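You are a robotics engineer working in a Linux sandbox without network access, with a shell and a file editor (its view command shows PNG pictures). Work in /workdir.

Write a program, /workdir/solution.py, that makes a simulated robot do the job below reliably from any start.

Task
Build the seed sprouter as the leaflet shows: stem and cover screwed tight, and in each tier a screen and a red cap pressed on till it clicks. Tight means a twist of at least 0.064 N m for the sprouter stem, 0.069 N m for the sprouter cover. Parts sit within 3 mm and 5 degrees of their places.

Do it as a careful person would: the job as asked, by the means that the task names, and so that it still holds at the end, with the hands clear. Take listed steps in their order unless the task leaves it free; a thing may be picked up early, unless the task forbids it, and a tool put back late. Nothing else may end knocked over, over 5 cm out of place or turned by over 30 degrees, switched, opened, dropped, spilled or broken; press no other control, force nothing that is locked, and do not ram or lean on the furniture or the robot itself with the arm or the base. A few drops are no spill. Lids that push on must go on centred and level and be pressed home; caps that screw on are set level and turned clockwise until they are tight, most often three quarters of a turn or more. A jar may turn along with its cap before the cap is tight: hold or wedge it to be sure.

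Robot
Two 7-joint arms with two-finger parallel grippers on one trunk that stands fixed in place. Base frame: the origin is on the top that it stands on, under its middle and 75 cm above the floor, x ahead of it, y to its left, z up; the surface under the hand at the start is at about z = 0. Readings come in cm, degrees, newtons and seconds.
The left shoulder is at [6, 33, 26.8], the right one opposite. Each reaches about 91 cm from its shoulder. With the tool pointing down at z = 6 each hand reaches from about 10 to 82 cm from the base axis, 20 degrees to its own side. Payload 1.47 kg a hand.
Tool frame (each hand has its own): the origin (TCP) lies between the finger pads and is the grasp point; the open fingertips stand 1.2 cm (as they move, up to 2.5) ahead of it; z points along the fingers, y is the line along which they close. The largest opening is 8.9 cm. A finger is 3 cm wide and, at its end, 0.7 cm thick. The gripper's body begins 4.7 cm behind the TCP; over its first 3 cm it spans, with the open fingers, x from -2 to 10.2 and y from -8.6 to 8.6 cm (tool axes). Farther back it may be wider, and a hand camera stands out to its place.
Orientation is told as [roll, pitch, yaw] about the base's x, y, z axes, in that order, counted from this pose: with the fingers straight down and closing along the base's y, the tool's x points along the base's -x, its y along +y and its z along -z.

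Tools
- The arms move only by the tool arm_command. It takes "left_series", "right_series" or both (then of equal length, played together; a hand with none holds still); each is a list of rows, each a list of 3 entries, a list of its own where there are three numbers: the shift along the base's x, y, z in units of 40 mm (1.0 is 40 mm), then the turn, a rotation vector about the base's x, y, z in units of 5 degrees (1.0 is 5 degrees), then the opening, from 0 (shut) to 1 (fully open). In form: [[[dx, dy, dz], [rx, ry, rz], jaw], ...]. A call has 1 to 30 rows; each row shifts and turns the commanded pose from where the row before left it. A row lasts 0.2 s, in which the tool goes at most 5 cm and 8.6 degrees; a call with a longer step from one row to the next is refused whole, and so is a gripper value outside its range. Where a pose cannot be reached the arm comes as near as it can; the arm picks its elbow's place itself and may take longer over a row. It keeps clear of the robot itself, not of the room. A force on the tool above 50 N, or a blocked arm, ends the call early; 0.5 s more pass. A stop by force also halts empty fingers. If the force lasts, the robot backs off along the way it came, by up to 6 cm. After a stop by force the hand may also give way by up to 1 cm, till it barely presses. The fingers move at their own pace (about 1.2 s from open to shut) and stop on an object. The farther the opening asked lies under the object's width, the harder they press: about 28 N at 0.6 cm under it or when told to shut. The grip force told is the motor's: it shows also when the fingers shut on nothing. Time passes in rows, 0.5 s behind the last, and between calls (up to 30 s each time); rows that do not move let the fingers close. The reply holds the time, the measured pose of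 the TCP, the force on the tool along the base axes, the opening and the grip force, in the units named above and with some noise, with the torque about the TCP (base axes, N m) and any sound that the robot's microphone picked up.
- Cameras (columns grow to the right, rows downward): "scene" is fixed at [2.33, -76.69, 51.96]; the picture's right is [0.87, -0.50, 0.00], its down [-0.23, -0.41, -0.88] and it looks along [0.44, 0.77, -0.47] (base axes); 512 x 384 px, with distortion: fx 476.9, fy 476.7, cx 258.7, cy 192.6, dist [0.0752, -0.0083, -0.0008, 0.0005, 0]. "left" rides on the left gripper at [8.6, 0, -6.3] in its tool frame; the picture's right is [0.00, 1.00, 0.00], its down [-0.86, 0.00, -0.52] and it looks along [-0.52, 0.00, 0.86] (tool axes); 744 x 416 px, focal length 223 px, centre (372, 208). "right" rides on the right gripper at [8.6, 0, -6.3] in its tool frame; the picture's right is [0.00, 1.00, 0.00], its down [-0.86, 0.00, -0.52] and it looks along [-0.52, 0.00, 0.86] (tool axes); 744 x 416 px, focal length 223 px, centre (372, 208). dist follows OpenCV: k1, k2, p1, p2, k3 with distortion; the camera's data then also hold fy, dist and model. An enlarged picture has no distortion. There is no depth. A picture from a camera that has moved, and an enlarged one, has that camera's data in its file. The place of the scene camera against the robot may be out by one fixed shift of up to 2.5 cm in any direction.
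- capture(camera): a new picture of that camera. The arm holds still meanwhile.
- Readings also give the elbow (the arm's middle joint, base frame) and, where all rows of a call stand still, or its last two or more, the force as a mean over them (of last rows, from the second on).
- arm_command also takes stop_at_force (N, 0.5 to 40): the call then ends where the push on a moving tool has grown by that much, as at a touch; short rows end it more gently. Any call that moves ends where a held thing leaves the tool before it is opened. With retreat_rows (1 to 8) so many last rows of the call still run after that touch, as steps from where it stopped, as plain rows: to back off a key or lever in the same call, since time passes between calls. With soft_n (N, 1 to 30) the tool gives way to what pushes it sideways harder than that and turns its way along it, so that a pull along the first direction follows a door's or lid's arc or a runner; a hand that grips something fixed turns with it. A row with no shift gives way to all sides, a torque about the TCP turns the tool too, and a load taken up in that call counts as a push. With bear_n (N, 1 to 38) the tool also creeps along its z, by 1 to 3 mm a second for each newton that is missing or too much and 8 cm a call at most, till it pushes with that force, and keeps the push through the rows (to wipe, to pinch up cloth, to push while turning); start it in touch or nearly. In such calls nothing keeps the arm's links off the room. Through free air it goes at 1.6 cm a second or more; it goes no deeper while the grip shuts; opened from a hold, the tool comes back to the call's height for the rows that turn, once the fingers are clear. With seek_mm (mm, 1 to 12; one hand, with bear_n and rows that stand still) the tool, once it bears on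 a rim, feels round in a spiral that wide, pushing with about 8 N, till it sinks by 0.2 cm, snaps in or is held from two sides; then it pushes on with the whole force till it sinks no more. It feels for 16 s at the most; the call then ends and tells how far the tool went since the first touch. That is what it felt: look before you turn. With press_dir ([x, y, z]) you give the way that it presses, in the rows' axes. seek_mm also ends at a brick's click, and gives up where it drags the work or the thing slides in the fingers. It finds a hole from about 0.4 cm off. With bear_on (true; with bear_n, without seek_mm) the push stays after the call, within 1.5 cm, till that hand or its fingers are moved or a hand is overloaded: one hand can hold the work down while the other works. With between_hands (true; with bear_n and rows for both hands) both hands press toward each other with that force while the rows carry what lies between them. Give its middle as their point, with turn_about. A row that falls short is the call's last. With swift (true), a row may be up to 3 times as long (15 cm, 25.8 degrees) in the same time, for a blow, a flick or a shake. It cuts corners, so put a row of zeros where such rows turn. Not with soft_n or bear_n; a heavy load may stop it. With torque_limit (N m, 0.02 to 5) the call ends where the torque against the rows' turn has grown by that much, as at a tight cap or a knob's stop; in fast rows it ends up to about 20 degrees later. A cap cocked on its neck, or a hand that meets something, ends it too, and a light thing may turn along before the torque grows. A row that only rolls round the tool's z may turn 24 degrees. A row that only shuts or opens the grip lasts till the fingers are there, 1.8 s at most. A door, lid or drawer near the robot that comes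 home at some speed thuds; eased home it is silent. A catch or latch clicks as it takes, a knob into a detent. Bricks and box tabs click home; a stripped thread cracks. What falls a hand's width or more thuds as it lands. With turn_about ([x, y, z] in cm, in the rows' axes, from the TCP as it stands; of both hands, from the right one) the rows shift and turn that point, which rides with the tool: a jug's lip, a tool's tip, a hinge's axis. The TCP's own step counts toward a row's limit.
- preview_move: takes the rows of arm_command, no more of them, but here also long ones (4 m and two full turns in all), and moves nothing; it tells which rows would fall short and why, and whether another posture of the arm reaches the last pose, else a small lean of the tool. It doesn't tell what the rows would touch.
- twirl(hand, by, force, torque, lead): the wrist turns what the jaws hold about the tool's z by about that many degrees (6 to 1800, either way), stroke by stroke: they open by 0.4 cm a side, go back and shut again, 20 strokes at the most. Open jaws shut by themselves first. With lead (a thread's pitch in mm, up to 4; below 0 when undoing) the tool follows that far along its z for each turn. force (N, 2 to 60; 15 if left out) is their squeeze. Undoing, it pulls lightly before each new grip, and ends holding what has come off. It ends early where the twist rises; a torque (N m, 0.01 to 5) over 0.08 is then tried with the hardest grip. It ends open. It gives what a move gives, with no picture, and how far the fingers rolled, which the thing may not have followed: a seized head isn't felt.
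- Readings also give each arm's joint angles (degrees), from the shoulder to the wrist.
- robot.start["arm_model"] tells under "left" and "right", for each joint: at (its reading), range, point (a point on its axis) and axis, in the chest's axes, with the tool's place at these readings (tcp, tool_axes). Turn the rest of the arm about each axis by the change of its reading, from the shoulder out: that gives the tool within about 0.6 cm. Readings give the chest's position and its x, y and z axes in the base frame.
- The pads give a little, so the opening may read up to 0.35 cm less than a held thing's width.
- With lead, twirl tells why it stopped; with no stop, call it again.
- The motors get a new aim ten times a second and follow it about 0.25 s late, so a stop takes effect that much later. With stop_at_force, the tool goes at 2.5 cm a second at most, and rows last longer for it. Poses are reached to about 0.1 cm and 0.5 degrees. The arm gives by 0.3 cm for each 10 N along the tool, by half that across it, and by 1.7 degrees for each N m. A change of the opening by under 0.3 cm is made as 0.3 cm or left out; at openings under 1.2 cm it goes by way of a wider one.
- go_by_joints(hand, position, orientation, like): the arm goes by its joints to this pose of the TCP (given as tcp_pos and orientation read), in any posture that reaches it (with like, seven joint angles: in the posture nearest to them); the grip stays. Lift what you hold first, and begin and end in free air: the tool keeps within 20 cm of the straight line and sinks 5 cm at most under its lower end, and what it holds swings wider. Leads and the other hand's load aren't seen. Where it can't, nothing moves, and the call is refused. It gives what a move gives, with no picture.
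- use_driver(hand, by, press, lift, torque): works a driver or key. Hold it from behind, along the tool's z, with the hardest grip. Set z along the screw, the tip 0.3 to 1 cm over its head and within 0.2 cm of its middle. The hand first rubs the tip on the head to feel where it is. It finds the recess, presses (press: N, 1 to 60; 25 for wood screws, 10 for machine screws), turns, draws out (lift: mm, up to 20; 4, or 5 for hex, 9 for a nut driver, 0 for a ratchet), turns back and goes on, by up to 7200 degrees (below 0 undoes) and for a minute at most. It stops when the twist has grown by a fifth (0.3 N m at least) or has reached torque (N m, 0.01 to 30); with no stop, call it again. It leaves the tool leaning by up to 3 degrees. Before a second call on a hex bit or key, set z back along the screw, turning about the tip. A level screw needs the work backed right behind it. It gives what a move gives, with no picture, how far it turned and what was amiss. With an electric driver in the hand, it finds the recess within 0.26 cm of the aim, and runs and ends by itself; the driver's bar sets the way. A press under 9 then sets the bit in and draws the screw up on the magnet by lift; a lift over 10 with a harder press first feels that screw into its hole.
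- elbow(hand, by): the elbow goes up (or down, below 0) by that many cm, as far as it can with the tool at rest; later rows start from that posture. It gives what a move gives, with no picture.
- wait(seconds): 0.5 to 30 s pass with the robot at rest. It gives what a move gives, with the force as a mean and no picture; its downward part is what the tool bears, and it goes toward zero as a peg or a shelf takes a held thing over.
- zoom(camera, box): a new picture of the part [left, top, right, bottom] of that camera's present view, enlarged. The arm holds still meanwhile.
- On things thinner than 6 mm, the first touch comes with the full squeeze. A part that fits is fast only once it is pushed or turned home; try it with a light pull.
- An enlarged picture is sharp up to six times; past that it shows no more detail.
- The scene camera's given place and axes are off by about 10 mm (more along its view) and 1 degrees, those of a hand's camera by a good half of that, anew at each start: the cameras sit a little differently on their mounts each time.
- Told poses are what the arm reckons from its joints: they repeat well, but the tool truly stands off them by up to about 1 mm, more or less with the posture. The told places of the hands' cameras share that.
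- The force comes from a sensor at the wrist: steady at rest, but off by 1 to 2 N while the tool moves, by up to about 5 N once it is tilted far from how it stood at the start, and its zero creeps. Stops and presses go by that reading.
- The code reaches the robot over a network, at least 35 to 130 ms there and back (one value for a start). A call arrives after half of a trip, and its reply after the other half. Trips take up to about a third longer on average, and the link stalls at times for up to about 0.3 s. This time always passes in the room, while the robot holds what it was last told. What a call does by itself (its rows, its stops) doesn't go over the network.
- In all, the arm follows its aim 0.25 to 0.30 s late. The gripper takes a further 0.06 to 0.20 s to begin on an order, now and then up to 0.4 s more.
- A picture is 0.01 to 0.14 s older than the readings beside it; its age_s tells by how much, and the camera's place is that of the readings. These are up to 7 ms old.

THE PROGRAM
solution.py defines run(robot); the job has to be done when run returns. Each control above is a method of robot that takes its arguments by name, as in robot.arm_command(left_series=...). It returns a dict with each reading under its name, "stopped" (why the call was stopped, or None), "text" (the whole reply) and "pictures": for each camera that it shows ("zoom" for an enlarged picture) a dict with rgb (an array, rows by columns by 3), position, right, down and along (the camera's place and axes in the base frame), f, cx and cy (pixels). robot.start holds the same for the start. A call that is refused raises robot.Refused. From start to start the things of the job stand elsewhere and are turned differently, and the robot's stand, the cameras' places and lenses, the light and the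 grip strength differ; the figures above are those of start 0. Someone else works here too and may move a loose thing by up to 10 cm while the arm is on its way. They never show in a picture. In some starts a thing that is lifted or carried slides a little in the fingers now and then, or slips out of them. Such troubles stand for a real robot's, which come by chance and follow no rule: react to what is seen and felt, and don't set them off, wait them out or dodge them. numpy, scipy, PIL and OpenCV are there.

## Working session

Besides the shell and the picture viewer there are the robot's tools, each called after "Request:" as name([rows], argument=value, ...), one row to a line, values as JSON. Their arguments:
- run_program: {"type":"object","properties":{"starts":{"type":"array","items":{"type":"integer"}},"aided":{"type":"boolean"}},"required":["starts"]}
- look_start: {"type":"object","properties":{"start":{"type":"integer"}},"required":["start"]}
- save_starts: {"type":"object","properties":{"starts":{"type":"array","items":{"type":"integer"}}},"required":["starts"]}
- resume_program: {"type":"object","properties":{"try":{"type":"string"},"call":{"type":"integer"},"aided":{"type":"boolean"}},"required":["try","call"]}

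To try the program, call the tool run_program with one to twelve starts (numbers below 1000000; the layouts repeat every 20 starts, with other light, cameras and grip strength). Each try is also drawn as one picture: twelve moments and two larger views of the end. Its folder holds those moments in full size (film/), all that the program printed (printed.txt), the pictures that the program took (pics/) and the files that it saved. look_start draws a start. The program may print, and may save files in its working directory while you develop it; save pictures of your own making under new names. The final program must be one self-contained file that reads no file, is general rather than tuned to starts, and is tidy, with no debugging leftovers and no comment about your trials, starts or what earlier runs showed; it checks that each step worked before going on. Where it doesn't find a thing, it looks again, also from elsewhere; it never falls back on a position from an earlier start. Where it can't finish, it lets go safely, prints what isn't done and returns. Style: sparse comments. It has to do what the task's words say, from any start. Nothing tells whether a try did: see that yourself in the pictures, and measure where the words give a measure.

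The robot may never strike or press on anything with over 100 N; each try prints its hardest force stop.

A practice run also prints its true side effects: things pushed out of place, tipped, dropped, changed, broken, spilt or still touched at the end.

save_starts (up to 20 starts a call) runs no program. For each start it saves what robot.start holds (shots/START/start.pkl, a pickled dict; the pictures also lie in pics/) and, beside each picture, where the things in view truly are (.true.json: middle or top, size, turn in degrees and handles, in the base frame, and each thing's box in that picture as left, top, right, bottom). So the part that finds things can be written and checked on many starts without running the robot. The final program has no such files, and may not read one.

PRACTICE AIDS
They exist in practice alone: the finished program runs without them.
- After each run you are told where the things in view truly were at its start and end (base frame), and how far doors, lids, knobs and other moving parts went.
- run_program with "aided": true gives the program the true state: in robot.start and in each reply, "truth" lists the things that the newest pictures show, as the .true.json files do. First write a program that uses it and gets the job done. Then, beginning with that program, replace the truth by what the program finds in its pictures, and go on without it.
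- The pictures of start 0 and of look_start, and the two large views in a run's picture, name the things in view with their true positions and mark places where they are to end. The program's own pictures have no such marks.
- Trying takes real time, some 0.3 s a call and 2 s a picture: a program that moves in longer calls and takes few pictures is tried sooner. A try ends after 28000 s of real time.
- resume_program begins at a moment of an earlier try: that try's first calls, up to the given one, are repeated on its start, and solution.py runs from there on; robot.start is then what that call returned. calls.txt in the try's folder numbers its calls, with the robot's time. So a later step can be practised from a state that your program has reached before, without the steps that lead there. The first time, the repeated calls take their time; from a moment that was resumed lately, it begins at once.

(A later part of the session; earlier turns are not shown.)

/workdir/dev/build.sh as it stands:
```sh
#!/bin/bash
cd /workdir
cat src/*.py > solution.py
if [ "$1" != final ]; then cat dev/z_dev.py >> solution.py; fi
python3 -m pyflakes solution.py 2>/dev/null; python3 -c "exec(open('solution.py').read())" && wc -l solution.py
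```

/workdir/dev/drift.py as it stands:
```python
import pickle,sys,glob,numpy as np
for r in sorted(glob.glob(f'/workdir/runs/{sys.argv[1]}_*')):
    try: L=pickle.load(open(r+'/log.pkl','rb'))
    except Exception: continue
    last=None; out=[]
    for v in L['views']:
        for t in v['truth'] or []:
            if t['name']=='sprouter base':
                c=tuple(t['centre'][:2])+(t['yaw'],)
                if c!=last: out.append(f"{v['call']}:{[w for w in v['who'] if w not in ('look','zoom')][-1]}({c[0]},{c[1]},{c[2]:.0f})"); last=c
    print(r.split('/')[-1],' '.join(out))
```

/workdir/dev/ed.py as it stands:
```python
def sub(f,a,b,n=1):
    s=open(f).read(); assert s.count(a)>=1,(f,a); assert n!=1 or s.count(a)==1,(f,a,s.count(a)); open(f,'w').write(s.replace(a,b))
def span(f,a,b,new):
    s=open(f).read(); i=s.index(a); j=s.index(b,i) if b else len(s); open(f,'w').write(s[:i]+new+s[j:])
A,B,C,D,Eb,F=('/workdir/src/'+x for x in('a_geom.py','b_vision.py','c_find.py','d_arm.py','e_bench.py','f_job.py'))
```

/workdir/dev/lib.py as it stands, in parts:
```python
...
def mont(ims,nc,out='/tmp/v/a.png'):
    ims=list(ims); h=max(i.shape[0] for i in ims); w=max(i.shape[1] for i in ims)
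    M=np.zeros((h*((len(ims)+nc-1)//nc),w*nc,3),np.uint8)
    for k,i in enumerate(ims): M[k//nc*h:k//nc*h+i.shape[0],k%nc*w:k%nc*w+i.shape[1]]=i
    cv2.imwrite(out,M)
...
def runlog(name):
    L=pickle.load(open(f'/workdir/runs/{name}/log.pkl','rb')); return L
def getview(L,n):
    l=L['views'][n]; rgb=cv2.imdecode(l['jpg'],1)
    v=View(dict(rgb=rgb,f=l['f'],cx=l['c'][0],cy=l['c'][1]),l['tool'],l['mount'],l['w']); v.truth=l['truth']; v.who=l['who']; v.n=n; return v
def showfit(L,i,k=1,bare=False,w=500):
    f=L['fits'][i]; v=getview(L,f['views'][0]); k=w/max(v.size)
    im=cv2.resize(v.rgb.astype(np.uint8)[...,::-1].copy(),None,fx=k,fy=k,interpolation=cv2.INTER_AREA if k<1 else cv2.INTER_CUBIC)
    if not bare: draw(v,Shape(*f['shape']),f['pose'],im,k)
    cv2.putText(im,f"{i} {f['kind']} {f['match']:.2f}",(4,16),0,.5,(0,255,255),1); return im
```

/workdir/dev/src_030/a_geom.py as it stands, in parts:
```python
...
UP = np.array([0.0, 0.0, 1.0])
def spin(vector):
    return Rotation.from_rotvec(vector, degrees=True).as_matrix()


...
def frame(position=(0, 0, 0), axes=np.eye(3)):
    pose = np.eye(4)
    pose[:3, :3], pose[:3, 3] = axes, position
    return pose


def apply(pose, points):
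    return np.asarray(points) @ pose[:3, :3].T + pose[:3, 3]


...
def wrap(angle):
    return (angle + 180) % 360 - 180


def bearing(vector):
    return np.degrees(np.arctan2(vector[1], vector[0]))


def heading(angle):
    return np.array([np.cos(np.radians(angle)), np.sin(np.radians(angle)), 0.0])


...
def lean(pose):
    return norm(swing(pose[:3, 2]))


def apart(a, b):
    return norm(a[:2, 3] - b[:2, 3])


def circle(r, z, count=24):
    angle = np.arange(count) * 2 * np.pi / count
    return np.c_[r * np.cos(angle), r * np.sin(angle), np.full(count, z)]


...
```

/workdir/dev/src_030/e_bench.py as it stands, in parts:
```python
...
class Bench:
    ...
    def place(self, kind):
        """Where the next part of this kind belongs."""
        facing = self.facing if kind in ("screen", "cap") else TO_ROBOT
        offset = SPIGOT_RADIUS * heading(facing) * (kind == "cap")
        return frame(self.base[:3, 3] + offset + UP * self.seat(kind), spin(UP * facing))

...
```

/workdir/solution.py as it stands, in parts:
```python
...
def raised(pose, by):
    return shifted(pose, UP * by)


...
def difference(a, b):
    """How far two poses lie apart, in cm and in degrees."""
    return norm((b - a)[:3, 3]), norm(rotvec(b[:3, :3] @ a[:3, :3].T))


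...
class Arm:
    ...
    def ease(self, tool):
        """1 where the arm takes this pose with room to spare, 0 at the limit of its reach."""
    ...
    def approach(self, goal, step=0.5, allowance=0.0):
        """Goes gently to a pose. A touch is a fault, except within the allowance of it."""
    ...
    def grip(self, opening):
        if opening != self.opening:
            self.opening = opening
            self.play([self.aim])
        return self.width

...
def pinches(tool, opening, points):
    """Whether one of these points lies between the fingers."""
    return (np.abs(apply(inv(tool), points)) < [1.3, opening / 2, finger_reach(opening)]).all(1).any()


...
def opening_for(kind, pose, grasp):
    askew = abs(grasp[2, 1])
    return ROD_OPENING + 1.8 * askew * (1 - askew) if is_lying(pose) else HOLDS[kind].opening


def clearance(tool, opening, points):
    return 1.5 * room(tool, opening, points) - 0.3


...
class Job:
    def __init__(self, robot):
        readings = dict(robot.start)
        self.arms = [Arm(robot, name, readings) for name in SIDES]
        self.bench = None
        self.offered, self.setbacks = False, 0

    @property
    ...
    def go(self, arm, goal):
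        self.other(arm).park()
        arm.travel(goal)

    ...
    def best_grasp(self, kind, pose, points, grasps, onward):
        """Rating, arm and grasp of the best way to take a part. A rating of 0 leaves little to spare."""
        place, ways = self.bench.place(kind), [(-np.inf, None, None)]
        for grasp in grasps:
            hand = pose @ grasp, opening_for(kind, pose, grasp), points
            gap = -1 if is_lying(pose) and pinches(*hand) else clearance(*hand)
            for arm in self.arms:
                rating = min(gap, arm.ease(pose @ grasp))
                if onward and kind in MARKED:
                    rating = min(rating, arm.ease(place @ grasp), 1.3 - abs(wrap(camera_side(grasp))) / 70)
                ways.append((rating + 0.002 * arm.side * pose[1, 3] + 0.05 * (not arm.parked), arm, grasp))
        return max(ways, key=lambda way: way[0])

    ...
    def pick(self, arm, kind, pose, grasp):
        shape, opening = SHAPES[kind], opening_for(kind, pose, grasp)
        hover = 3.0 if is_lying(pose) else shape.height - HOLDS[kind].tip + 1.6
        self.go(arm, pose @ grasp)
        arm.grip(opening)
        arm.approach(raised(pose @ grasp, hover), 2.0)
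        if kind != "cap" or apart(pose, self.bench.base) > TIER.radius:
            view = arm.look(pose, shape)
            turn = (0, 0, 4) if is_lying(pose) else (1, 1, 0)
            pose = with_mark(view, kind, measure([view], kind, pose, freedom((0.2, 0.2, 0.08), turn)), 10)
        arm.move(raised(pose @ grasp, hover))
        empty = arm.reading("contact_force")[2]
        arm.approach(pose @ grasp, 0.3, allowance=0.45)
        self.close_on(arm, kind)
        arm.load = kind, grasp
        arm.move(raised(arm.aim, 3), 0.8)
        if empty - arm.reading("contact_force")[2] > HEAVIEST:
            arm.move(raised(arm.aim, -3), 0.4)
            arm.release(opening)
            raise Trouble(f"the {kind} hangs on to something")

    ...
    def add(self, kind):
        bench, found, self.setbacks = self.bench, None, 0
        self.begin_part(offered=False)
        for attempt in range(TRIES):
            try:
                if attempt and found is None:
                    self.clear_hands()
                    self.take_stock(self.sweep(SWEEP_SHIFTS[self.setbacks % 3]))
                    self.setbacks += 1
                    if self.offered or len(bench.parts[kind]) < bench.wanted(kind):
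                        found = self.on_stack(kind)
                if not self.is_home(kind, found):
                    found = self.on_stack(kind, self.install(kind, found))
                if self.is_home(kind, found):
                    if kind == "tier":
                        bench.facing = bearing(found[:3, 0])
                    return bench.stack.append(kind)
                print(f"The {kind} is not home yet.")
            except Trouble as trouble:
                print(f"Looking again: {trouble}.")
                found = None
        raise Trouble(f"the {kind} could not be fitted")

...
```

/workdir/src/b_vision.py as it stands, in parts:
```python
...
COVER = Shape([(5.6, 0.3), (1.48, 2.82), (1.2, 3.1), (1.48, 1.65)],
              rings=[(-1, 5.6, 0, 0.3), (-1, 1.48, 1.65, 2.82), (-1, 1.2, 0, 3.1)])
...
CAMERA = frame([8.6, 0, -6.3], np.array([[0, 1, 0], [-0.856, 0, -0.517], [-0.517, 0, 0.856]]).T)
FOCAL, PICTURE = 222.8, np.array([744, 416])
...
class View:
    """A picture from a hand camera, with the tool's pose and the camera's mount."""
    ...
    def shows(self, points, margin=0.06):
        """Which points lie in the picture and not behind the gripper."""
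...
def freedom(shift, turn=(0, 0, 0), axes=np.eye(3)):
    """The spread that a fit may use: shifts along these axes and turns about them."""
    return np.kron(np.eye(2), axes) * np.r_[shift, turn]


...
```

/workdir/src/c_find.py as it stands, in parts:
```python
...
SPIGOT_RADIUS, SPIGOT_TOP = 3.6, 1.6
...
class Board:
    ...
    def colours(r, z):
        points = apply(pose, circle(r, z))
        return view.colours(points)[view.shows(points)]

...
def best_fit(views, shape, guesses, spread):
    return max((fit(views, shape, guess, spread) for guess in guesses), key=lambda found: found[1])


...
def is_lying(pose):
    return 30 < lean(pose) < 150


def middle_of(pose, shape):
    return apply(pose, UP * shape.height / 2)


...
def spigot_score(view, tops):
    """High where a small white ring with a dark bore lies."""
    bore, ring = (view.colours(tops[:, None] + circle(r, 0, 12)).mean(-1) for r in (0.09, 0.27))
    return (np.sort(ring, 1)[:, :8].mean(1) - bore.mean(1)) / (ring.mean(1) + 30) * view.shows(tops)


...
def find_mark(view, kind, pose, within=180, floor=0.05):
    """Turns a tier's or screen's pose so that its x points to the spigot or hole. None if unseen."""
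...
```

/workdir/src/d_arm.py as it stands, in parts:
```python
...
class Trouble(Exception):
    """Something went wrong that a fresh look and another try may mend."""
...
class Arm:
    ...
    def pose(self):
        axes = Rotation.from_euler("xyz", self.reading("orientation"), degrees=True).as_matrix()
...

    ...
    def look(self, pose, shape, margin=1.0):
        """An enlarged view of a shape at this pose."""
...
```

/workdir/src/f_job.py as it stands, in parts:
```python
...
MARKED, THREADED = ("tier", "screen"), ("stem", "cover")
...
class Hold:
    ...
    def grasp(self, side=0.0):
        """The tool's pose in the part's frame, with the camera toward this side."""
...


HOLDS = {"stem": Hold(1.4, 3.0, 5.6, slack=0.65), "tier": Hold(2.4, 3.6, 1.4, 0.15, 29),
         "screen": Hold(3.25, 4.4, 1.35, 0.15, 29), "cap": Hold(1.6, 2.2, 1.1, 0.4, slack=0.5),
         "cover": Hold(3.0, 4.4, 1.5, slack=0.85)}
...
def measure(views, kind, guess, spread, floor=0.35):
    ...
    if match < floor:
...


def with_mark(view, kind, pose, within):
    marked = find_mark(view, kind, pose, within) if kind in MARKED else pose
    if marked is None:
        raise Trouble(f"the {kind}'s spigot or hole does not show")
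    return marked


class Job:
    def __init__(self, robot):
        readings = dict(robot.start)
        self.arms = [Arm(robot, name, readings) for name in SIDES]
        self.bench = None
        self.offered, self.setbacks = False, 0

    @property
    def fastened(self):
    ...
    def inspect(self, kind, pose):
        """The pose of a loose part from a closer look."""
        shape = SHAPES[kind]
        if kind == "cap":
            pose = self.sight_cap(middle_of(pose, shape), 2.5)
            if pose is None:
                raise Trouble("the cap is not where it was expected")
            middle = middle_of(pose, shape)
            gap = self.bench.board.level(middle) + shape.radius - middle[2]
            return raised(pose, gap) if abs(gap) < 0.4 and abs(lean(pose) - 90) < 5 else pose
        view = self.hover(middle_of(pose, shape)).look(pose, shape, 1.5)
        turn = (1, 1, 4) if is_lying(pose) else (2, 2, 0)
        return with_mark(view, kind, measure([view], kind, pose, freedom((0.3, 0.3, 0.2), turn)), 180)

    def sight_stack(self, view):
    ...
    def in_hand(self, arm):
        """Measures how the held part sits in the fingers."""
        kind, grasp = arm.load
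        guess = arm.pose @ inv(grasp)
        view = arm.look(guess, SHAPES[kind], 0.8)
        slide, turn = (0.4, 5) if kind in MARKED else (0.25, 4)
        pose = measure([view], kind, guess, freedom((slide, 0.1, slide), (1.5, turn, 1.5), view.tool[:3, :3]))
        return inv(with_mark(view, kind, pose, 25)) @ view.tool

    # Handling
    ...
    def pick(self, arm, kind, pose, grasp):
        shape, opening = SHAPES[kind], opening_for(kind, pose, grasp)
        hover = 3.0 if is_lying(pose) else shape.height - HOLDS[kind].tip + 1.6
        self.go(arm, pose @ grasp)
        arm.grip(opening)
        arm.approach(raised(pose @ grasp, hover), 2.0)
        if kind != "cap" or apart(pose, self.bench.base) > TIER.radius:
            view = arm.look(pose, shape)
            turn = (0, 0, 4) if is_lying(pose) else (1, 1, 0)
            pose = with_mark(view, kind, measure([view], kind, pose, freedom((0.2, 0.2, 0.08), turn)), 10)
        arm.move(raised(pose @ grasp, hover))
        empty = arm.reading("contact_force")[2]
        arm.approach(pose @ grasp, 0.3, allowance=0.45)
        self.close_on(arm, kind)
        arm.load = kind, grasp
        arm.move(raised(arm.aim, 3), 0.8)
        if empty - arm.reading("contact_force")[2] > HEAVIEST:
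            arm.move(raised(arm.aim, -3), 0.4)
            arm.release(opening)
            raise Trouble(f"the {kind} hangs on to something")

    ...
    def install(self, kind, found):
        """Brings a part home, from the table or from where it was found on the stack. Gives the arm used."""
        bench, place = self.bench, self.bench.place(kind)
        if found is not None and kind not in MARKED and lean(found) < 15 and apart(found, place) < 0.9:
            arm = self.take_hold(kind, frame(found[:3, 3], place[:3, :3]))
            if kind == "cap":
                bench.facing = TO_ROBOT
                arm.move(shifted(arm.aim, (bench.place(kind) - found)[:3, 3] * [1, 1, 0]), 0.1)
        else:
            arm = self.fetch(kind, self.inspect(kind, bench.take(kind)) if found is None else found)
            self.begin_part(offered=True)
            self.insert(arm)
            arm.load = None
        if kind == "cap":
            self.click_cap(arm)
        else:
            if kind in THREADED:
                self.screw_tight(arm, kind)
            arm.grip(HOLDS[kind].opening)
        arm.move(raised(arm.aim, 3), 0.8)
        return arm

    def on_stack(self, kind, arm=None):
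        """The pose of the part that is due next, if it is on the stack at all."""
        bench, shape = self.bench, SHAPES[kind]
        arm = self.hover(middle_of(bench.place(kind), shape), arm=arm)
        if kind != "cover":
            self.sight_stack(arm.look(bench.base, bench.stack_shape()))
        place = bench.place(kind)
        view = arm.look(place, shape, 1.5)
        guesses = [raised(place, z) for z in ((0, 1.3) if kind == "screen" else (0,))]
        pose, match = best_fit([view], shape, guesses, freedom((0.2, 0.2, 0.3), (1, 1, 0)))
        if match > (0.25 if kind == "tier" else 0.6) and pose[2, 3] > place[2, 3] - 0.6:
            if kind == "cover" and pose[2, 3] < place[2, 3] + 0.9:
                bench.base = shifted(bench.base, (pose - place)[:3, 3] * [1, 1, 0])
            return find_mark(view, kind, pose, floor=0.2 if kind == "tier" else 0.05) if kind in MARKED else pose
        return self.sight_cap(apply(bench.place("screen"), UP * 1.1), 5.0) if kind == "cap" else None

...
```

```bash
cd /workdir; grep -n "TROUBLE\|FIT.*\(inspect\|pick\|in_hand\)\|find_mark\|find_parts" runs/034_start61/dev.txt | cut -c1-220 | tail -32; grep -n "on_stack cover" runs/034_start59/dev.txt runs/034_start60/dev.txt | grep FIT | cut -c1-220; python3 - <<'E'
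exec(open('/workdir/dev/lib.py').read())
L=runlog('034_start61')
idx=[i for i,f in enumerate(L['fits']) if f['kind']=='tier' and 'inspect' in f['who']][-7:]
ims=[showfit(L,i,w=400,bare=k>0) for k,i in enumerate(idx[:5])]
L=runlog('034_start59')
idx=[i for i,f in enumerate(L['fits']) if f['kind']=='cover' and 'on_stack' in f['who']]
ims+=[showfit(L,idx[1],w=400)]
mont(ims,3)
E
```

```text
472: 409  866.5   -> find_parts (array([35.15, -0.  ,  0.92]), {'stem': [], 'tier': [[54.6, 26.3]], 'screen': [[47.4, -28.5]], 'cap': [[57.5, -28.8]], 'cover': [[32.5, 15.4]]})
475: 412  882.9 FIT 62 inspect tier v [86] m 0.67 d [0.04 0.13 0.05] turn 0.1 err [ 0.16  0.01 -0.06] true [54.5, 26.4, 2.4] yaw -99.0 tilt 0
476: 412  882.9   -> find_mark tier v 86 dir 170.6
481: 416  893.3 FIT 63 pick tier v [87] m 0.68 d [-0.05  0.01  0.02] turn 0.2 err [ 0.1   0.02 -0.04] true [54.5, 26.4, 2.4] yaw -99.0 tilt 0
482: 416  893.3   -> find_mark None
483: 416  893.3 TROUBLE pick the tier's spigot or hole does not show
493: 427  911.6   -> find_parts (array([35.15, -0.  ,  0.92]), {'stem': [], 'tier': [[54.6, 26.3]], 'screen': [[47.5, -28.5]], 'cap': [[57.6, -28.8]], 'cover': [[32.7, 15.5]]})
496: 430  927.2 FIT 64 inspect tier v [92] m 0.65 d [0.03 0.07 0.04] turn 0.4 err [ 0.11  0.02 -0.02] true [54.5, 26.4, 2.4] yaw -99.0 tilt 0
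497: 430  927.2   -> find_mark tier v 92 dir 170.5
502: 434  937.7 FIT 65 pick tier v [93] m 0.67 d [ 0.01  0.01 -0.01] turn 0.1 err [ 0.12  0.03 -0.04] true [54.5, 26.4, 2.4] yaw -99.0 tilt 0
503: 434  937.7   -> find_mark None
504: 434  937.7 TROUBLE pick the tier's spigot or hole does not show
514: 445  956.3   -> find_parts (array([35.15, -0.  ,  0.92]), {'stem': [], 'tier': [[54.5, 26.3]], 'screen': [[47.4, -28.4]], 'cap': [[57.5, -28.8]], 'cover': [[32.6, 15.4]]})
517: 448  969.1 FIT 66 inspect tier v [98] m 0.62 d [ 0.05  0.07 -0.01] turn 0.6 err [ 0.07  0.01 -0.  ] true [54.5, 26.4, 2.4] yaw -99.0 tilt 0
518: 448  969.1   -> find_mark tier v 98 dir 170.4
523: 452  980.6 FIT 67 pick tier v [99] m 0.67 d [ 0.02  0.02 -0.04] turn 0.1 err [ 0.1   0.02 -0.04] true [54.5, 26.4, 2.4] yaw -99.0 tilt 0
524: 452  980.6   -> find_mark None
525: 452  980.6 TROUBLE pick the tier's spigot or hole does not show
535: 463  998.0   -> find_parts (array([35.15, -0.  ,  0.92]), {'stem': [], 'tier': [[54.6, 26.3]], 'screen': [[47.4, -28.4]], 'cap': [[57.5, -28.8]], 'cover': [[32.5, 15.4]]})
538: 466 1013.0 FIT 68 inspect tier v [104] m 0.68 d [-0.02  0.15  0.09] turn 0.3 err [ 0.11  0.02 -0.03] true [54.5, 26.4, 2.4] yaw -99.0 tilt 0
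539: 466 1013.0   -> find_mark tier v 104 dir 170.4
544: 470 1024.9 FIT 69 pick tier v [105] m 0.66 d [ 0.    0.02 -0.02] turn 0.0 err [ 0.11  0.04 -0.05] true [54.5, 26.4, 2.4] yaw -99.0 tilt 0
545: 470 1024.9   -> find_mark None
546: 470 1024.9 TROUBLE pick the tier's spigot or hole does not show
556: 481 1042.2   -> find_parts (array([35.15, -0.  ,  0.92]), {'stem': [], 'tier': [[54.6, 26.3]], 'screen': [[47.5, -28.5]], 'cap': [[57.6, -28.8]], 'cover': [[32.6, 15.5]]})
559: 484 1056.5 FIT 70 inspect tier v [110] m 0.73 d [ 0.04  0.03 -0.01] turn 0.2 err [ 0.11 -0.03 -0.05] true [54.5, 26.4, 2.4] yaw -99.0 tilt 0
560: 484 1056.5   -> find_mark tier v 110 dir 170.6
565: 488 1069.6 FIT 71 pick tier v [111] m 0.67 d [0.01 0.05 0.01] turn 0.3 err [ 0.11  0.03 -0.04] true [54.5, 26.4, 2.4] yaw -99.0 tilt 0
566: 488 1069.6   -> find_mark None
567: 488 1069.6 TROUBLE pick the tier's spigot or hole does not show
568: 488 1069.6 TROUBLE add the tier could not be fitted
580: 500 1089.2   -> find_parts (array([35.15, -0.  ,  0.92]), {'stem': [], 'tier': [[54.6, 26.3]], 'screen': [[47.4, -28.5]], 'cap': [[57.5, -28.8]], 'cover': [[32.6, 15.4]]})
runs/034_start59/dev.txt:608: 520 1093.1 FIT 83 on_stack cover v [102] m 0.40 d [0.3  0.4  0.32] turn 1.2 err [-0.76 -0.34 -0.74] true [36.3, 0.6, 15.5] yaw -49.0 tilt 13
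runs/034_start59/dev.txt:620: 532 1117.2 FIT 84 on_stack cover v [107] m 0.36 d [0.29 0.38 0.34] turn 1.8 err [-0.79 -0.37 -0.72] true [36.3, 0.6, 15.5] yaw -49.0 tilt 13
runs/034_start59/dev.txt:633: 545 1144.1 FIT 85 on_stack cover v [112] m 0.31 d [0.28 0.55 0.02] turn 1.1 err [-0.79 -0.18 -1.04] true [36.3, 0.6, 15.5] yaw -49.0 tilt 13
runs/034_start59/dev.txt:645: 557 1174.2 FIT 86 on_stack cover v [117] m 0.31 d [0.3  0.38 0.38] turn 1.7 err [-0.81 -0.37 -0.68] true [36.3, 0.6, 15.5] yaw -49.0 tilt 13
runs/034_start59/dev.txt:656: 568 1200.0 FIT 87 on_stack cover v [122] m 0.23 d [ 0.17  0.03 -0.19] turn 0.2 err [-0.92 -0.68 -1.24] true [36.3, 0.6, 15.5] yaw -49.0 tilt 13
runs/034_start60/dev.txt:612: 524 1094.1 FIT 82 on_stack cover v [103] m 0.28 d [ 0.08  0.08 -0.27] turn 0.3 err [-1.1  -0.83 -1.27] true [36.4, 0.8, 15.4] yaw -49.0 tilt 13
runs/034_start60/dev.txt:624: 536 1117.5 FIT 83 on_stack cover v [108] m 0.28 d [ 0.02  0.14 -0.53] turn 0.3 err [-1.15 -0.76 -1.53] true [36.4, 0.8, 15.4] yaw -49.0 tilt 13
runs/034_start60/dev.txt:636: 548 1144.0 FIT 84 on_stack cover v [113] m 0.37 d [0.63 0.29 0.85] turn 1.9 err [-0.57 -0.66 -0.15] true [36.4, 0.8, 15.4] yaw -49.0 tilt 13
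runs/034_start60/dev.txt:648: 560 1172.0 FIT 85 on_stack cover v [118] m 0.22 d [ 0.18  0.08 -0.07] turn 1.3 err [-1.   -0.85 -1.07] true [36.4, 0.8, 15.4] yaw -49.0 tilt 13
runs/034_start60/dev.txt:660: 572 1200.0 FIT 86 on_stack cover v [123] m 0.24 d [ 0.13  0.13 -0.28] turn 0.5 err [-1.04 -0.78 -1.28] true [36.4, 0.8, 15.4] yaw -49.0 tilt 13
```

View /tmp/v/a.png

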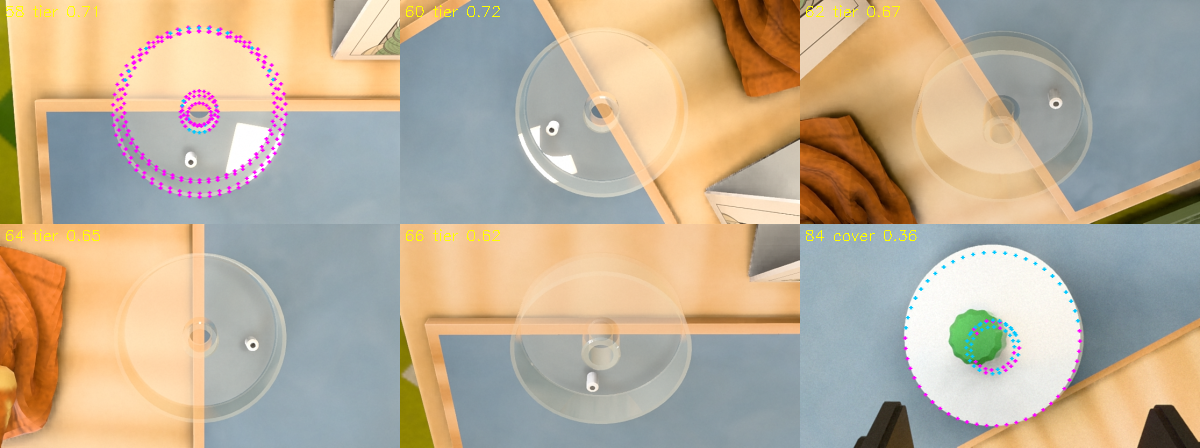

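```bash
cd /workdir; python3 - <<'E'
exec(open('/workdir/dev/lib.py').read())
L=runlog('034_start61')
ims=[showfit(L,63,w=500,bare=True)]
f=L['fits'][63]; v=getview(L,f['views'][0]); pose=f['pose']; print(bearing(pose[:3,0]))
angles=np.arange(-20,20,2.); ring=SPIGOT_RADIUS*np.array([heading(a) for a in angles]); tops=apply(pose,ring+1.6*UP)
print(spigot_score(v,tops).round(2), v.shows(tops))
g=np.stack(np.meshgrid(np.linspace(-1,1,280),np.linspace(-1,1,280),[0],indexing='ij'),-1)[:,:,0]
ims.append(v.colours(tops[10]+g).astype(np.uint8)[...,::-1].copy())
mont(ims,2)
E
grep -n "cap is not where" -B8 runs/034_start61/dev.txt | cut -c1-200 | head -24; for s in 59 60 61; do grep -A14 "INJECT offset" runs/034_start$s/dev.txt | grep -v "FIT\|find_mark" | awk '/click_cap/{p=0} /INJECT/{p=1} p' | cut -c1-140; done; python3 dev/drift.py 034
```

```text
170.6200688345756
[-0.   -0.   -0.01 -0.   -0.    0.01 -0.1  -0.58 -0.   -0.   -0.   -0.   -0.   -0.   -0.    0.    0.   -0.   -0.   -0.  ] [ True  True  True  True  True  True  True  True False False False False False False False False False False False False]
360- 310  639.7   r arm_c 1  [ 35.49 -19.46  22.98] [ -0.2  21.9 120.1] F [0.5 0.5 0.3] w 8.88
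361- 312  641.2   r arm_c 4  [ 26.84 -24.5   22.98] [ -0.3  21.9 120.1] F [0.6 0.5 0.3] w 8.88
362- 313  641.2   -> locate_cap v [59, 60] lean 90 dir 89.9 err [-0.01 -0.08  0.06] true [30.8, -22.4, 1.7] yaw -180.0 tilt 90
363- 313  641.2 == pick right cap
364- 314  644.8   r go_by 0  [ 30.77 -24.06  22.99] [ 0.   0.1 90.2] F [-0.1 -0.6  0.2] w 8.88 q [-20. -51.  31. 151.  24.  77.  85.]
365- 315  646.7   r arm_c 1  [ 30.77 -24.09  22.99] [ 0.   0.  89.9] F [ 0.  -0.3  0.1] w 2.69
366- 316  654.1   r arm_c 10 {'stop_at_force': 7} [ 30.79 -24.06   6.62] [ 0.   0.1 89.9] F [-0.2 -0.2  0.1] w 2.69
367- 317  654.1 FIT 51 pick cap v [61] m 0.13 d [-0.04 -0.23  0.02] turn 0.7 err [-7.24  1.29  0.02] true [38.0, -24.0, 1.7] yaw 149.0 tilt 89
368: 317  654.1 TROUBLE pick the cap is not where it was expected
 194  421.9 INJECT offset [0.11 0.08 0.  ]
 195  423.0   r arm_c 2  [31.91 -0.1  11.81] [-0.1  0.   1.5] F [-0.2  0.1 -0.2] w 1.61
 196  427.8   r arm_c 30 {'stop_at_force': 6} [31.88 -0.08  9.16] [-0.1  0.   1.5] F [-0.1 -0.2 -0.1] w 1.61 >> TOUCH21
 197  429.4   r arm_c 13 {'stop_at_force': 11} [31.93 -0.04  9.19] [-0.1  0.   1.5] F [-0.1  0.2 -0.2] w 1.61 >> TOUCH5
 198  430.5   r arm_c 2  [32.03 -0.08  9.51] [-0.1  0.   1.5] F [-0.1  0.1  0.1] w 1.61
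 199  433.1   r arm_c 15 {'stop_at_force': 7} [31.95 -0.09  8.47] [-0.2 -0.3  1.5] F [-1.3 -0.3  0.8] w 1.61 >> TOUCH10
 200  434.2   r arm_c 2  [31.96 -0.09  8.47] [-0.2 -0.2  1.6] F [-2.6  0.4  0.9] w 1.61
 305  656.7 INJECT offset [-0.18  0.09  0.  ]
 306  657.7   l arm_c 2  [31.81 -0.04 14.86] [ 0.1 -0.4  1.3] F [0.1 0.  0.4] w 1.61
 307  663.6   l arm_c 30 {'stop_at_force': 6} [31.91 -0.02 11.52] [ 0.1 -0.4  1.3] F [1.1 0.  1.7] w 1.61 >> TOUCH26
 427  917.8 INJECT offset [-0.01 -0.26  0.  ]
 428  918.8   l arm_c 2  [32.01 -0.3  17.67] [ 1.  -0.1 -1.1] F [ 0.3 -0.2  0.6] w 1.56
 429  923.5   l arm_c 30 {'stop_at_force': 6} [32.08 -0.38 15.24] [ 1.  -0.1 -1.1] F [ 0.2 -0.1  1.4] w 1.56 >> TOUCH20
 430  925.2   l arm_c 15 {'stop_at_force': 11} [32.09 -0.34 15.24] [ 1.   0.  -1.1] F [ 0.3 -0.2  1.1] w 1.56 >> TOUCH6
 431  926.3   l arm_c 2  [32.16 -0.35 15.54] [ 1.  -0.1 -1.1] F [ 0.4 -0.2  0.5] w 1.56
 432  928.1   l arm_c 17 {'stop_at_force': 7} [32.24 -0.35 15.23] [ 1.   0.  -1.1] F [ 0.2 -0.1  1.2] w 1.56 >> TOUCH6
 433  929.2   l arm_c 2  [32.16 -0.18 15.56] [ 1.   0.  -1.1] F [ 0.3 -0.3  0.6] w 1.56
 434  931.1   l arm_c 16 {'stop_at_force': 7} [32.15 -0.19 15.24] [ 1.   0.  -1.1] F [ 0.5 -0.3  1.2] w 1.56 >> TOUCH6
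 435  932.1   l arm_c 2  [31.92 -0.11 15.53] [ 1.   0.  -1.1] F [ 0.4 -0.2  0.5] w 1.56
 436  934.1   l arm_c 17 {'stop_at_force': 7} [32.01 -0.2  15.23] [ 1.   0.  -1.1] F [ 0.6 -0.4  1. ] w 1.56 >> TOUCH7
 437  935.2   l arm_c 2  [31.88 -0.3  15.53] [ 1.   0.  -1.1] F [ 0.5 -0.2  0.6] w 1.56
 438  937.0   l arm_c 16 {'stop_at_force': 7} [31.92 -0.35 15.22] [ 1.   0.  -1.1] F [ 0.4 -0.3  1.1] w 1.56 >> TOUCH6
 439  938.1   l arm_c 2  [31.97 -0.46 15.52] [ 1.   0.  -1.1] F [ 0.3 -0.1  0.5] w 1.56
 440  940.0   l arm_c 16 {'stop_at_force': 7} [31.99 -0.51 15.23] [ 1.   0.  -1.1] F [ 0.6 -0.3  1.2] w 1.56 >> TOUCH6
 441  941.0   l arm_c 2  [32.1  -0.41 15.53] [ 1.  -0.1 -1.1] F [ 0.3 -0.3  0.5] w 1.56
 213  451.5 INJECT offset [0.11 0.08 0.  ]
 214  452.5   l arm_c 2  [31.95 -0.01 11.79] [ 0.  -1.5  1.2] F [-0.5  0.4  0.1] w 1.55
 215  457.1   l arm_c 30 {'stop_at_force': 6} [31.93 -0.    9.26] [ 0.  -1.5  1.1] F [-0.4  0.4  0.1] w 1.55 >> TOUCH20
 216  459.7   l arm_c 14 {'stop_at_force': 11} [31.95 -0.02  8.47] [ 0.  -1.5  1.1] F [-0.7  0.7  1.2] w 1.55 >> TOUCH10
 319  678.2 INJECT offset [-0.18  0.09  0.  ]
 320  679.2   l arm_c 2  [31.73  0.04 14.7 ] [ 0.5 -0.4 -0.6] F [-0.5  0.   1.1] w 1.59
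 321  683.8   l arm_c 30 {'stop_at_force': 6} [31.75  0.07 12.17] [ 0.5 -0.3 -0.6] F [-0.1  0.3  0.8] w 1.55 >> TOUCH20
 322  686.5   l arm_c 14 {'stop_at_force': 11} [31.77  0.05 11.35] [ 0.5 -0.4 -0.6] F [0.4 0.3 2.3] w 1.55 >> TOUCH11
 442  939.4 INJECT offset [-0.01 -0.26  0.  ]
 443  940.4   l arm_c 2  [31.89 -0.34 17.76] [-0.4 -0.8  1.4] F [-0.2  0.2  0.9] w 1.55
 444  944.9   l arm_c 30 {'stop_at_force': 6} [31.95 -0.38 15.35] [-0.4 -0.8  1.4] F [-0.3 -0.2  1.7] w 1.55 >> TOUCH19
 445  946.6   l arm_c 15 {'stop_at_force': 11} [31.97 -0.41 15.35] [-0.4 -0.8  1.4] F [-0.2 -0.2  1.7] w 1.55 >> TOUCH6
 446  947.6   l arm_c 2  [32.05 -0.36 15.62] [-0.4 -0.8  1.4] F [ 0.1 -0.1  0.7] w 1.55
 447  949.3   l arm_c 17 {'stop_at_force': 7} [32.08 -0.41 15.33] [-0.4 -0.8  1.4] F [-0.3  0.2  1.8] w 1.55 >> TOUCH6
 448  950.3   l arm_c 2  [31.98 -0.23 15.65] [-0.4 -0.8  1.4] F [-0.1  0.   1. ] w 1.55
 449  952.2   l arm_c 17 {'stop_at_force': 7} [32.   -0.24 15.32] [-0.3 -0.7  1.4] F [-0.4  0.3  1.2] w 1.55 >> TOUCH7
 450  953.2   l arm_c 2  [31.87 -0.22 15.64] [-0.4 -0.8  1.4] F [ 0.  -0.2  1.2] w 1.55
 451  955.9   l arm_c 17 {'stop_at_force': 7} [31.87 -0.22 14.49] [-0.4 -0.8  1.4] F [-0.1  0.   1.5] w 1.55 >> TOUCH11
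 219  449.2 INJECT offset [0.11 0.08 0.  ]
 220  450.3   l arm_c 2  [32.2  -0.05 11.74] [ 0.5 -0.7  2.2] F [-0.1  0.  -0.3] w 1.6
 221  455.0   l arm_c 30 {'stop_at_force': 6} [32.1  -0.1   9.17] [ 0.5 -0.7  2.2] F [-0.1  0.1 -0.3] w 1.6 >> TOUCH21
 222  457.8   l arm_c 14 {'stop_at_force': 11} [32.12 -0.09  8.45] [ 0.5 -0.7  2.2] F [-0.4  0.4  1.3] w 1.6 >> TOUCH11
 363  760.7 INJECT offset [-0.18  0.09  0.  ]
 364  761.8   l arm_c 2  [31.79  0.21 14.61] [-0.9 -1.8 -0.3] F [ 0.2  0.2 -0.1] w 1.6
 365  767.4   l arm_c 30 {'stop_at_force': 6} [31.83  0.11 11.38] [-0.9 -1.8 -0.3] F [0.3 0.6 0.8] w 1.6 >> TOUCH25
034_start59 3:sweep(35.0,0.0,-90) 98:install(35.1,0.0,-90) 215:on_stack(35.2,0.0,-90)
034_start60 3:sweep(35.0,0.0,-90) 99:install(35.2,0.1,-90) 230:on_stack(35.2,0.0,-90)
034_start61 3:sweep(35.0,0.0,-90) 124:install(35.1,0.1,-90) 235:on_stack(35.2,0.1,-90)
```

View /tmp/v/a.png

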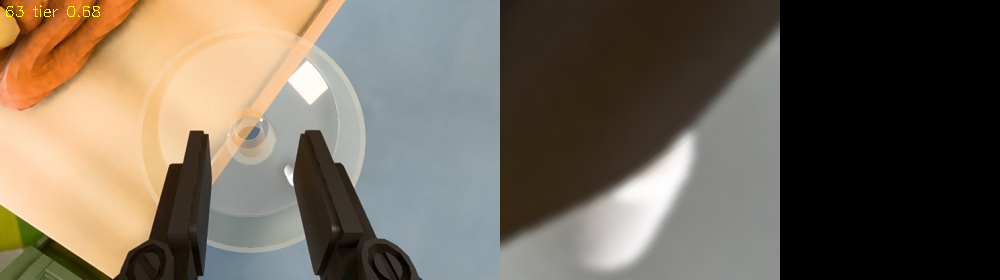

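```bash
cd /workdir; cat > /tmp/c.py <<'E'
exec(open('/workdir/dev/lib.py').read())
for name in ('034_start59','034_start60'):
    L=runlog(name)
    for i,f in enumerate(L['fits']):
        if f['kind']=='cover' and 'on_stack' in f['who']:
            v=getview(L,f['views'][0]); place=f['guess']; t=[t for t in v.truth if t['name']=='sprouter cover'][0]
            t0=time.time(); out=[]
            for sign in (1,-1):
                gs=[frame(place[:3,3]+off*heading(a)+1.1*UP,spin(sign*13*heading(a+90))) for a in range(0,360,45) for off in (1,2.3)]
                p,m=best_fit([v],COVER,gs,freedom((.5,.5,.3),(3,3,0)))
                out.append((round(m,2),(middle_of(p,COVER)-t['centre']).round(2),round(float(lean(p)),1),round(float(wrap(bearing(p[:3,2])-bearing((p-place)[:3,3]))))))
            print(name,i,round(f['match'],2),t['centre'],t['tilt'],out,round(time.time()-t0,1))
E
python3 /tmp/c.py; grep -h "FIT.*on_stack cover" runs/02*/dev.txt runs/033*/dev.txt | awk '{print $10}' | sort | head -20 | tr '\n' ' '
```

```text
034_start59 83 0.4 [36.3, 0.6, 15.5] 13 [(0.8, array([ 0.01, -0.11, -0.09]), 13.0, 7), (0.53, array([-0.53, -1.31, -0.16]), 17.4, -77)] 2.2
034_start59 84 0.36 [36.3, 0.6, 15.5] 13 [(0.78, array([ 0.02, -0.1 , -0.08]), 13.1, 6), (0.51, array([-0.59, -1.24, -0.16]), 16.2, -84)] 2.0
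034_start59 85 0.31 [36.3, 0.6, 15.5] 13 [(0.77, array([ 0.01, -0.11, -0.07]), 13.0, 8), (0.42, array([-0.47, -0.18,  0.34]), 9.6, 34)] 2.0
034_start59 86 0.31 [36.3, 0.6, 15.5] 13 [(0.76, array([ 0.02, -0.09, -0.06]), 13.0, 7), (0.43, array([-0.37, -0.31,  0.2 ]), 7.9, 24)] 2.0
034_start59 87 0.23 [36.3, 0.6, 15.5] 13 [(0.76, array([ 0.03, -0.1 , -0.06]), 13.0, 7), (0.42, array([-1.42, -0.28, -0.12]), 18.3, 102)] 1.9
034_start60 82 0.28 [36.4, 0.8, 15.4] 13 [(0.81, array([ 0.03, -0.11, -0.02]), 13.1, 5), (0.52, array([-0.6 , -1.42, -0.1 ]), 18.1, -92)] 2.0
034_start60 83 0.28 [36.4, 0.8, 15.4] 13 [(0.81, array([ 0.05, -0.05, -0.02]), 13.0, 2), (0.51, array([-0.61, -1.34, -0.1 ]), 18.2, -102)] 1.9
034_start60 84 0.37 [36.4, 0.8, 15.4] 13 [(0.78, array([ 0.04, -0.05, -0.02]), 13.0, 2), (0.52, array([-0.85, -0.36,  0.07]), 6.9, 121)] 1.9
034_start60 85 0.22 [36.4, 0.8, 15.4] 13 [(0.79, array([ 0.04, -0.04,  0.  ]), 13.1, 2), (0.54, array([-0.83, -0.28,  0.07]), 7.0, 107)] 1.9
034_start60 86 0.24 [36.4, 0.8, 15.4] 13 [(0.8, array([ 0.04, -0.03,  0.01]), 12.9, 2), (0.36, array([-1.38, -0.24, -0.02]), 15.7, 94)] 2.0
0.28 0.83 0.83 0.83 0.83 0.83 0.83 0.84 0.84 0.84 0.84 0.84 0.84 0.84 0.85 0.85 0.85 0.85 0.85 0.85 
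```

```bash
cd /workdir; python3 - <<'E'
exec(open('dev/ed.py').read())
sub(F,'''        if match > (0.25 if kind == "tier" else 0.6) and pose[2, 3] > place[2, 3] - 0.6:
            if kind == "cover" and pose[2, 3] < place[2, 3] + 0.9:
''','''        if kind == "cover" and match < 0.6:
            askew = [frame(place[:3, 3] + off * heading(way) + 1.1 * UP, spin(13 * heading(way + 90)))
                     for way in range(0, 360, 45) for off in (1, 2.3)]
            pose, match = best_fit([view], shape, askew, freedom((0.5, 0.5, 0.3), (3, 3, 0)))
        if match > (0.25 if kind == "tier" else 0.6) and pose[2, 3] > place[2, 3] - 0.6:
            if kind == "cover" and is_started(kind, pose, place):
''')
sub(F,'''        if found is not None and kind not in MARKED and lean(found) < 15 and apart(found, place) < 0.9:''','''        if found is not None and kind not in MARKED and is_started(kind, found, place):''')
span(F,'def with_mark(','class Job:','''def is_started(kind, pose, place):
    """Whether a part stands on its thread or spigot, so that it only needs turning or pressing."""
    return apart(pose, place) < 0.9 and lean(pose) < (6 if kind == "cover" else 15)


''')
sub(F,'''        return with_mark(view, kind, measure([view], kind, pose, freedom((0.3, 0.3, 0.2), turn)), 180)
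''','''        pose = measure([view], kind, pose, freedom((0.3, 0.3, 0.2), turn))
        pose = find_mark(view, kind, pose) if kind in MARKED else pose
        if pose is None:
            raise Trouble(f"the {kind}'s spigot or hole does not show")
        return pose
''')
sub(F,'''        return inv(with_mark(view, kind, pose, 25)) @ view.tool
''','''        marked = find_mark(view, kind, pose, 25) if kind in MARKED else None
        return inv(pose if marked is None else marked) @ view.tool
''')
sub(F,'''            view = arm.look(pose, shape)
            turn = (0, 0, 4) if is_lying(pose) else (1, 1, 0)
            pose = with_mark(view, kind, measure([view], kind, pose, freedom((0.2, 0.2, 0.08), turn)), 10)
''','''            turn = (0, 0, 4) if is_lying(pose) else (1, 1, 0)
            pose = measure([arm.look(pose, shape)], kind, pose, freedom((0.2, 0.2, 0.08), turn))
''')
E
dev/build.sh; awk 'length>120' src/*.py; cat > /tmp/v.py <<'E'
import glob
exec(''.join(open(f).read() for f in sorted(glob.glob('/workdir/src/*.py'))))
pic=dict(rgb=np.zeros((416,744,3)),f=FOCAL,cx=372,cy=208)
for kind,z in(('tier',1.6),('screen',.3)):
    print(kind,[(s,bool(View(pic,HOLDS[kind].grasp(s),CAMERA,HOLDS[kind].width).shows(circle(.55,z,8)+[3.6,0,0]).all())) for s in range(50,100,5)])
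E
python3 /tmp/v.py; grep -h "find_mark" runs/034*/dev.txt | grep -c None
```

```text
1634 solution.py
tier [(50, True), (55, True), (60, True), (65, True), (70, True), (75, True), (80, True), (85, True), (90, True), (95, False)]
screen [(50, True), (55, True), (60, True), (65, True), (70, True), (75, True), (80, True), (85, True), (90, False), (95, False)]
7
```

```bash
cd /workdir; python3 - <<'E'
exec(open('dev/ed.py').read())
sub(F,'''        self.offered, self.setbacks = False, 0
''','''        self.offered, self.setbacks, self.tried = False, 0, []
''')
sub(F,'''            hand = pose @ grasp, opening_for(kind, pose, grasp), points
            gap = -1 if is_lying(pose) and pinches(*hand) else clearance(*hand)
            for arm in self.arms:
                rating = min(gap, arm.ease(pose @ grasp))
''','''            tool = pose @ grasp
            hand = tool, opening_for(kind, pose, grasp), points
            gap = -1 if is_lying(pose) and pinches(*hand) else clearance(*hand)
            if sum(apart(tool, old) < 1.5 and difference(tool, old)[1] < 20 for old in self.tried) > 1:
                gap = min(gap, 0.1)
            for arm in self.arms:
                rating = min(gap, arm.ease(tool))
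''')
sub(F,'''        """Rating, arm and grasp of the best way to take a part. A rating of 0 leaves little to spare."""
''','''        """Rating, arm and grasp of the best way to take a part.

        A rating of 0 leaves little to spare. A grasp that has failed twice on the same spot is rated low.
        """
''')
sub(F,'''        self.go(arm, pose @ grasp)
        arm.grip(opening)
        arm.approach(raised(pose @ grasp, hover), 2.0)''','''        self.tried.append(pose @ grasp)
        self.go(arm, pose @ grasp)
        arm.grip(opening)
        arm.approach(raised(pose @ grasp, hover), 2.0)''')
sub(F,'''        bench, found, self.setbacks = self.bench, None, 0
''','''        bench, found, self.setbacks, self.tried = self.bench, None, 0, []
''')
E
dev/build.sh; awk 'length>120' src/*.py; cat dev/z_inject.py >> solution.py; echo "INJECT = {('over', 'cover', 3): [0.9, -0.9, 0]}; STOP_AFTER = 99" >> solution.py
```

```text
1641 solution.py
```

Request:
run_program(starts=[61,62,63], aided=true)

```text
start 61: the program ran to its end; ended at 1315 s after 607 calls; force stops 0; side effects: none; picture: runs/035_start61/film.png
truly, at the start (base frame, cm): sprouter tier middle [49.6, 11.3, 2.4], turned 109.0 degrees; seed screen middle [49.9, -15.4, 2.0], turned -172.0 degrees; sprouter tier middle [54.5, 26.4, 2.4], turned -99.0 degrees; seed screen middle [47.5, -28.5, 2.0], turned -90.0 degrees; sprouter tier middle [28.0, 29.9, 2.4], turned 124.0 degrees; seed screen middle [33.2, -18.5, 2.0], turned -135.0 degrees; sprouter stem middle [49.5, 0.0, 6.0], turned -90.0 degrees; siphon cap middle [22.2, -23.7, 0.8], turned 96.0 degrees; siphon cap middle [20.9, -2.8, 0.8], turned -172.0 degrees; siphon cap middle [57.7, -28.8, 0.8], turned 44.0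 degrees; sprouter cover middle [32.5, 15.5, 2.5], turned -90.0 degrees; sprouter leaflet middle [67.5, -4.0, 13.3], turned -90.0 degrees; sprouter work board middle [40.0, 0.0, 1.1], turned -90.0 degrees; sprouter base middle [35.0, 0.0, 3.0], turned -90.0 degrees; orange t-shirt middle [73.6, 29.3, 3.2], its own corners (two of the hem, then the upper outer ends) [[75.0, 21.1, 0.2], [73.2, 27.9, 0.2], [83.9, 33.9, 0.1], [66.1, 23.6, 0.1]], the middle of its top edge [76.1, 37.0, 0.6], 19% lying open
truly, at the end (base frame, cm): sprouter tier middle [35.4, 0.1, 5.4], turned -88.0 degrees; seed screen middle [35.4, 0.1, 8.3], turned -90.0 degrees; sprouter tier middle [35.3, 0.2, 11.4], turned -90.0 degrees; seed screen middle [35.3, 0.2, 11.3], turned -90.0 degrees; sprouter tier middle [35.4, 0.1, 8.4], turned -89.0 degrees; seed screen middle [35.4, 0.1, 5.3], turned -88.0 degrees; sprouter stem middle [35.3, 0.1, 9.0], turned -131.0 degrees; siphon cap middle [31.8, 0.1, 8.5], turned -11.0 degrees; siphon cap middle [31.8, 0.0, 5.5], turned 2.0 degrees; siphon cap middle [31.7, 0.2, 11.5], turned 24.0 degrees; sprouter cover middle [35.3, 0.1, 14.5], turned 158.0 degrees
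Looking again: injected slip.
The sprouter is built.
calls 607 pics 110 cpu 50 t 1314.6

start 62: the program ran to its end; ended at 1243 s after 594 calls; force stops 0; side effects: none; picture: runs/035_start62/film.png
truly, at the start (base frame, cm): sprouter tier middle [41.5, 15.5, 2.4], turned -139.0 degrees; seed screen middle [45.6, -16.0, 2.0], turned -108.0 degrees; sprouter tier middle [47.0, 32.3, 2.4], turned 93.0 degrees; seed screen middle [47.5, -28.5, 2.0], turned -90.0 degrees; sprouter tier middle [33.0, 30.0, 2.4], turned -90.0 degrees; seed screen middle [25.3, -17.4, 2.0], turned 52.0 degrees; sprouter stem middle [49.5, 0.0, 6.0], turned -90.0 degrees; siphon cap middle [23.2, -29.9, 0.8], turned 164.0 degrees; siphon cap middle [23.6, 1.7, 0.8], turned 50.0 degrees; siphon cap middle [50.8, -6.8, 1.7], turned -153.0 degrees; sprouter cover middle [22.1, 15.6, 2.2], turned -88.0 degrees; sprouter base middle [35.0, 0.0, 3.0], turned -90.0 degrees; sprouter work board middle [40.0, 0.0, 1.1], turned -90.0 degrees; sprouter leaflet middle [67.5, -4.0, 13.3], turned -90.0 degrees; orange t-shirt middle [73.6, 29.3, 3.2], its own corners (two of the hem, then the upper outer ends) [[75.0, 21.1, 0.2], [73.2, 27.9, 0.2], [83.9, 33.9, 0.1], [66.1, 23.6, 0.1]], the middle of its top edge [76.1, 37.0, 0.6], 19% lying open
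truly, at the end (base frame, cm): sprouter tier middle [35.4, 0.1, 5.4], turned -92.0 degrees; seed screen middle [35.4, 0.1, 5.3], turned -93.0 degrees; sprouter tier middle [35.4, 0.1, 11.4], turned -89.0 degrees; seed screen middle [35.4, 0.1, 11.3], turned -88.0 degrees; sprouter tier middle [35.4, 0.0, 8.4], turned -91.0 degrees; seed screen middle [35.4, 0.0, 8.3], turned -90.0 degrees; sprouter stem middle [35.3, 0.0, 9.0], turned -132.0 degrees; siphon cap middle [31.8, 0.0, 11.5], turned 27.0 degrees; siphon cap middle [31.8, 0.2, 5.5], turned 10.0 degrees; siphon cap middle [31.8, 0.1, 8.5], turned 9.0 degrees; sprouter cover middle [35.3, 0.0, 14.5], turned -7.0 degrees
Looking again: the tier is not where it was expected.
Looking again: injected slip.
The sprouter is built.
calls 594 pics 114 cpu 58 t 1243.4

start 63: the program ran to its end; ended at 1243 s after 576 calls; force stops 0; side effects: none; picture: runs/035_start63/film.png
truly, at the start (base frame, cm): sprouter tier middle [49.0, 8.7, 2.4], turned 98.0 degrees; seed screen middle [49.6, -10.4, 2.0], turned 71.0 degrees; sprouter tier middle [47.7, 32.3, 2.4], turned -170.0 degrees; seed screen middle [49.5, -28.9, 2.0], turned -131.0 degrees; sprouter tier middle [23.7, 32.6, 2.2], turned -87.0 degrees; seed screen middle [33.0, -28.5, 2.0], turned -90.0 degrees; sprouter stem middle [49.5, 0.0, 6.0], turned -90.0 degrees; siphon cap middle [30.3, -18.9, 1.7], turned 124.0 degrees; siphon cap middle [21.9, -11.7, 0.8], turned -49.0 degrees; siphon cap middle [39.6, -9.4, 1.7], turned 134.0 degrees; sprouter cover middle [32.5, 15.5, 2.5], turned -90.0 degrees; sprouter base middle [35.0, 0.0, 3.0], turned -90.0 degrees; sprouter work board middle [40.0, 0.0, 1.1], turned -90.0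 degrees; sprouter leaflet middle [67.5, -4.0, 13.3], turned -90.0 degrees; orange t-shirt middle [73.6, 29.3, 3.2], its own corners (two of the hem, then the upper outer ends) [[75.0, 21.1, 0.2], [73.2, 27.9, 0.2], [83.9, 33.9, 0.1], [66.1, 23.6, 0.1]], the middle of its top edge [76.1, 37.0, 0.6], 19% lying open
truly, at the end (base frame, cm): sprouter tier middle [35.3, 0.0, 5.4], turned -89.0 degrees; seed screen middle [35.4, 0.0, 5.3], turned -89.0 degrees; sprouter tier middle [35.3, 0.0, 11.4], turned -90.0 degrees; seed screen middle [35.3, 0.1, 11.3], turned -90.0 degrees; sprouter tier middle [35.3, 0.0, 8.4], turned -91.0 degrees; seed screen middle [35.3, 0.0, 8.3], turned -91.0 degrees; sprouter stem middle [35.3, 0.0, 9.0], turned -49.0 degrees; siphon cap middle [31.7, 0.0, 11.5], turned -8.0 degrees; siphon cap middle [31.7, 0.1, 8.5], turned -2.0 degrees; siphon cap middle [31.7, -0.1, 5.5], turned -10.0 degrees; sprouter cover middle [35.3, 0.0, 14.5], turned -126.0 degrees
Looking again: injected slip.
The sprouter is built.
calls 576 pics 108 cpu 50 t 1242.6
```

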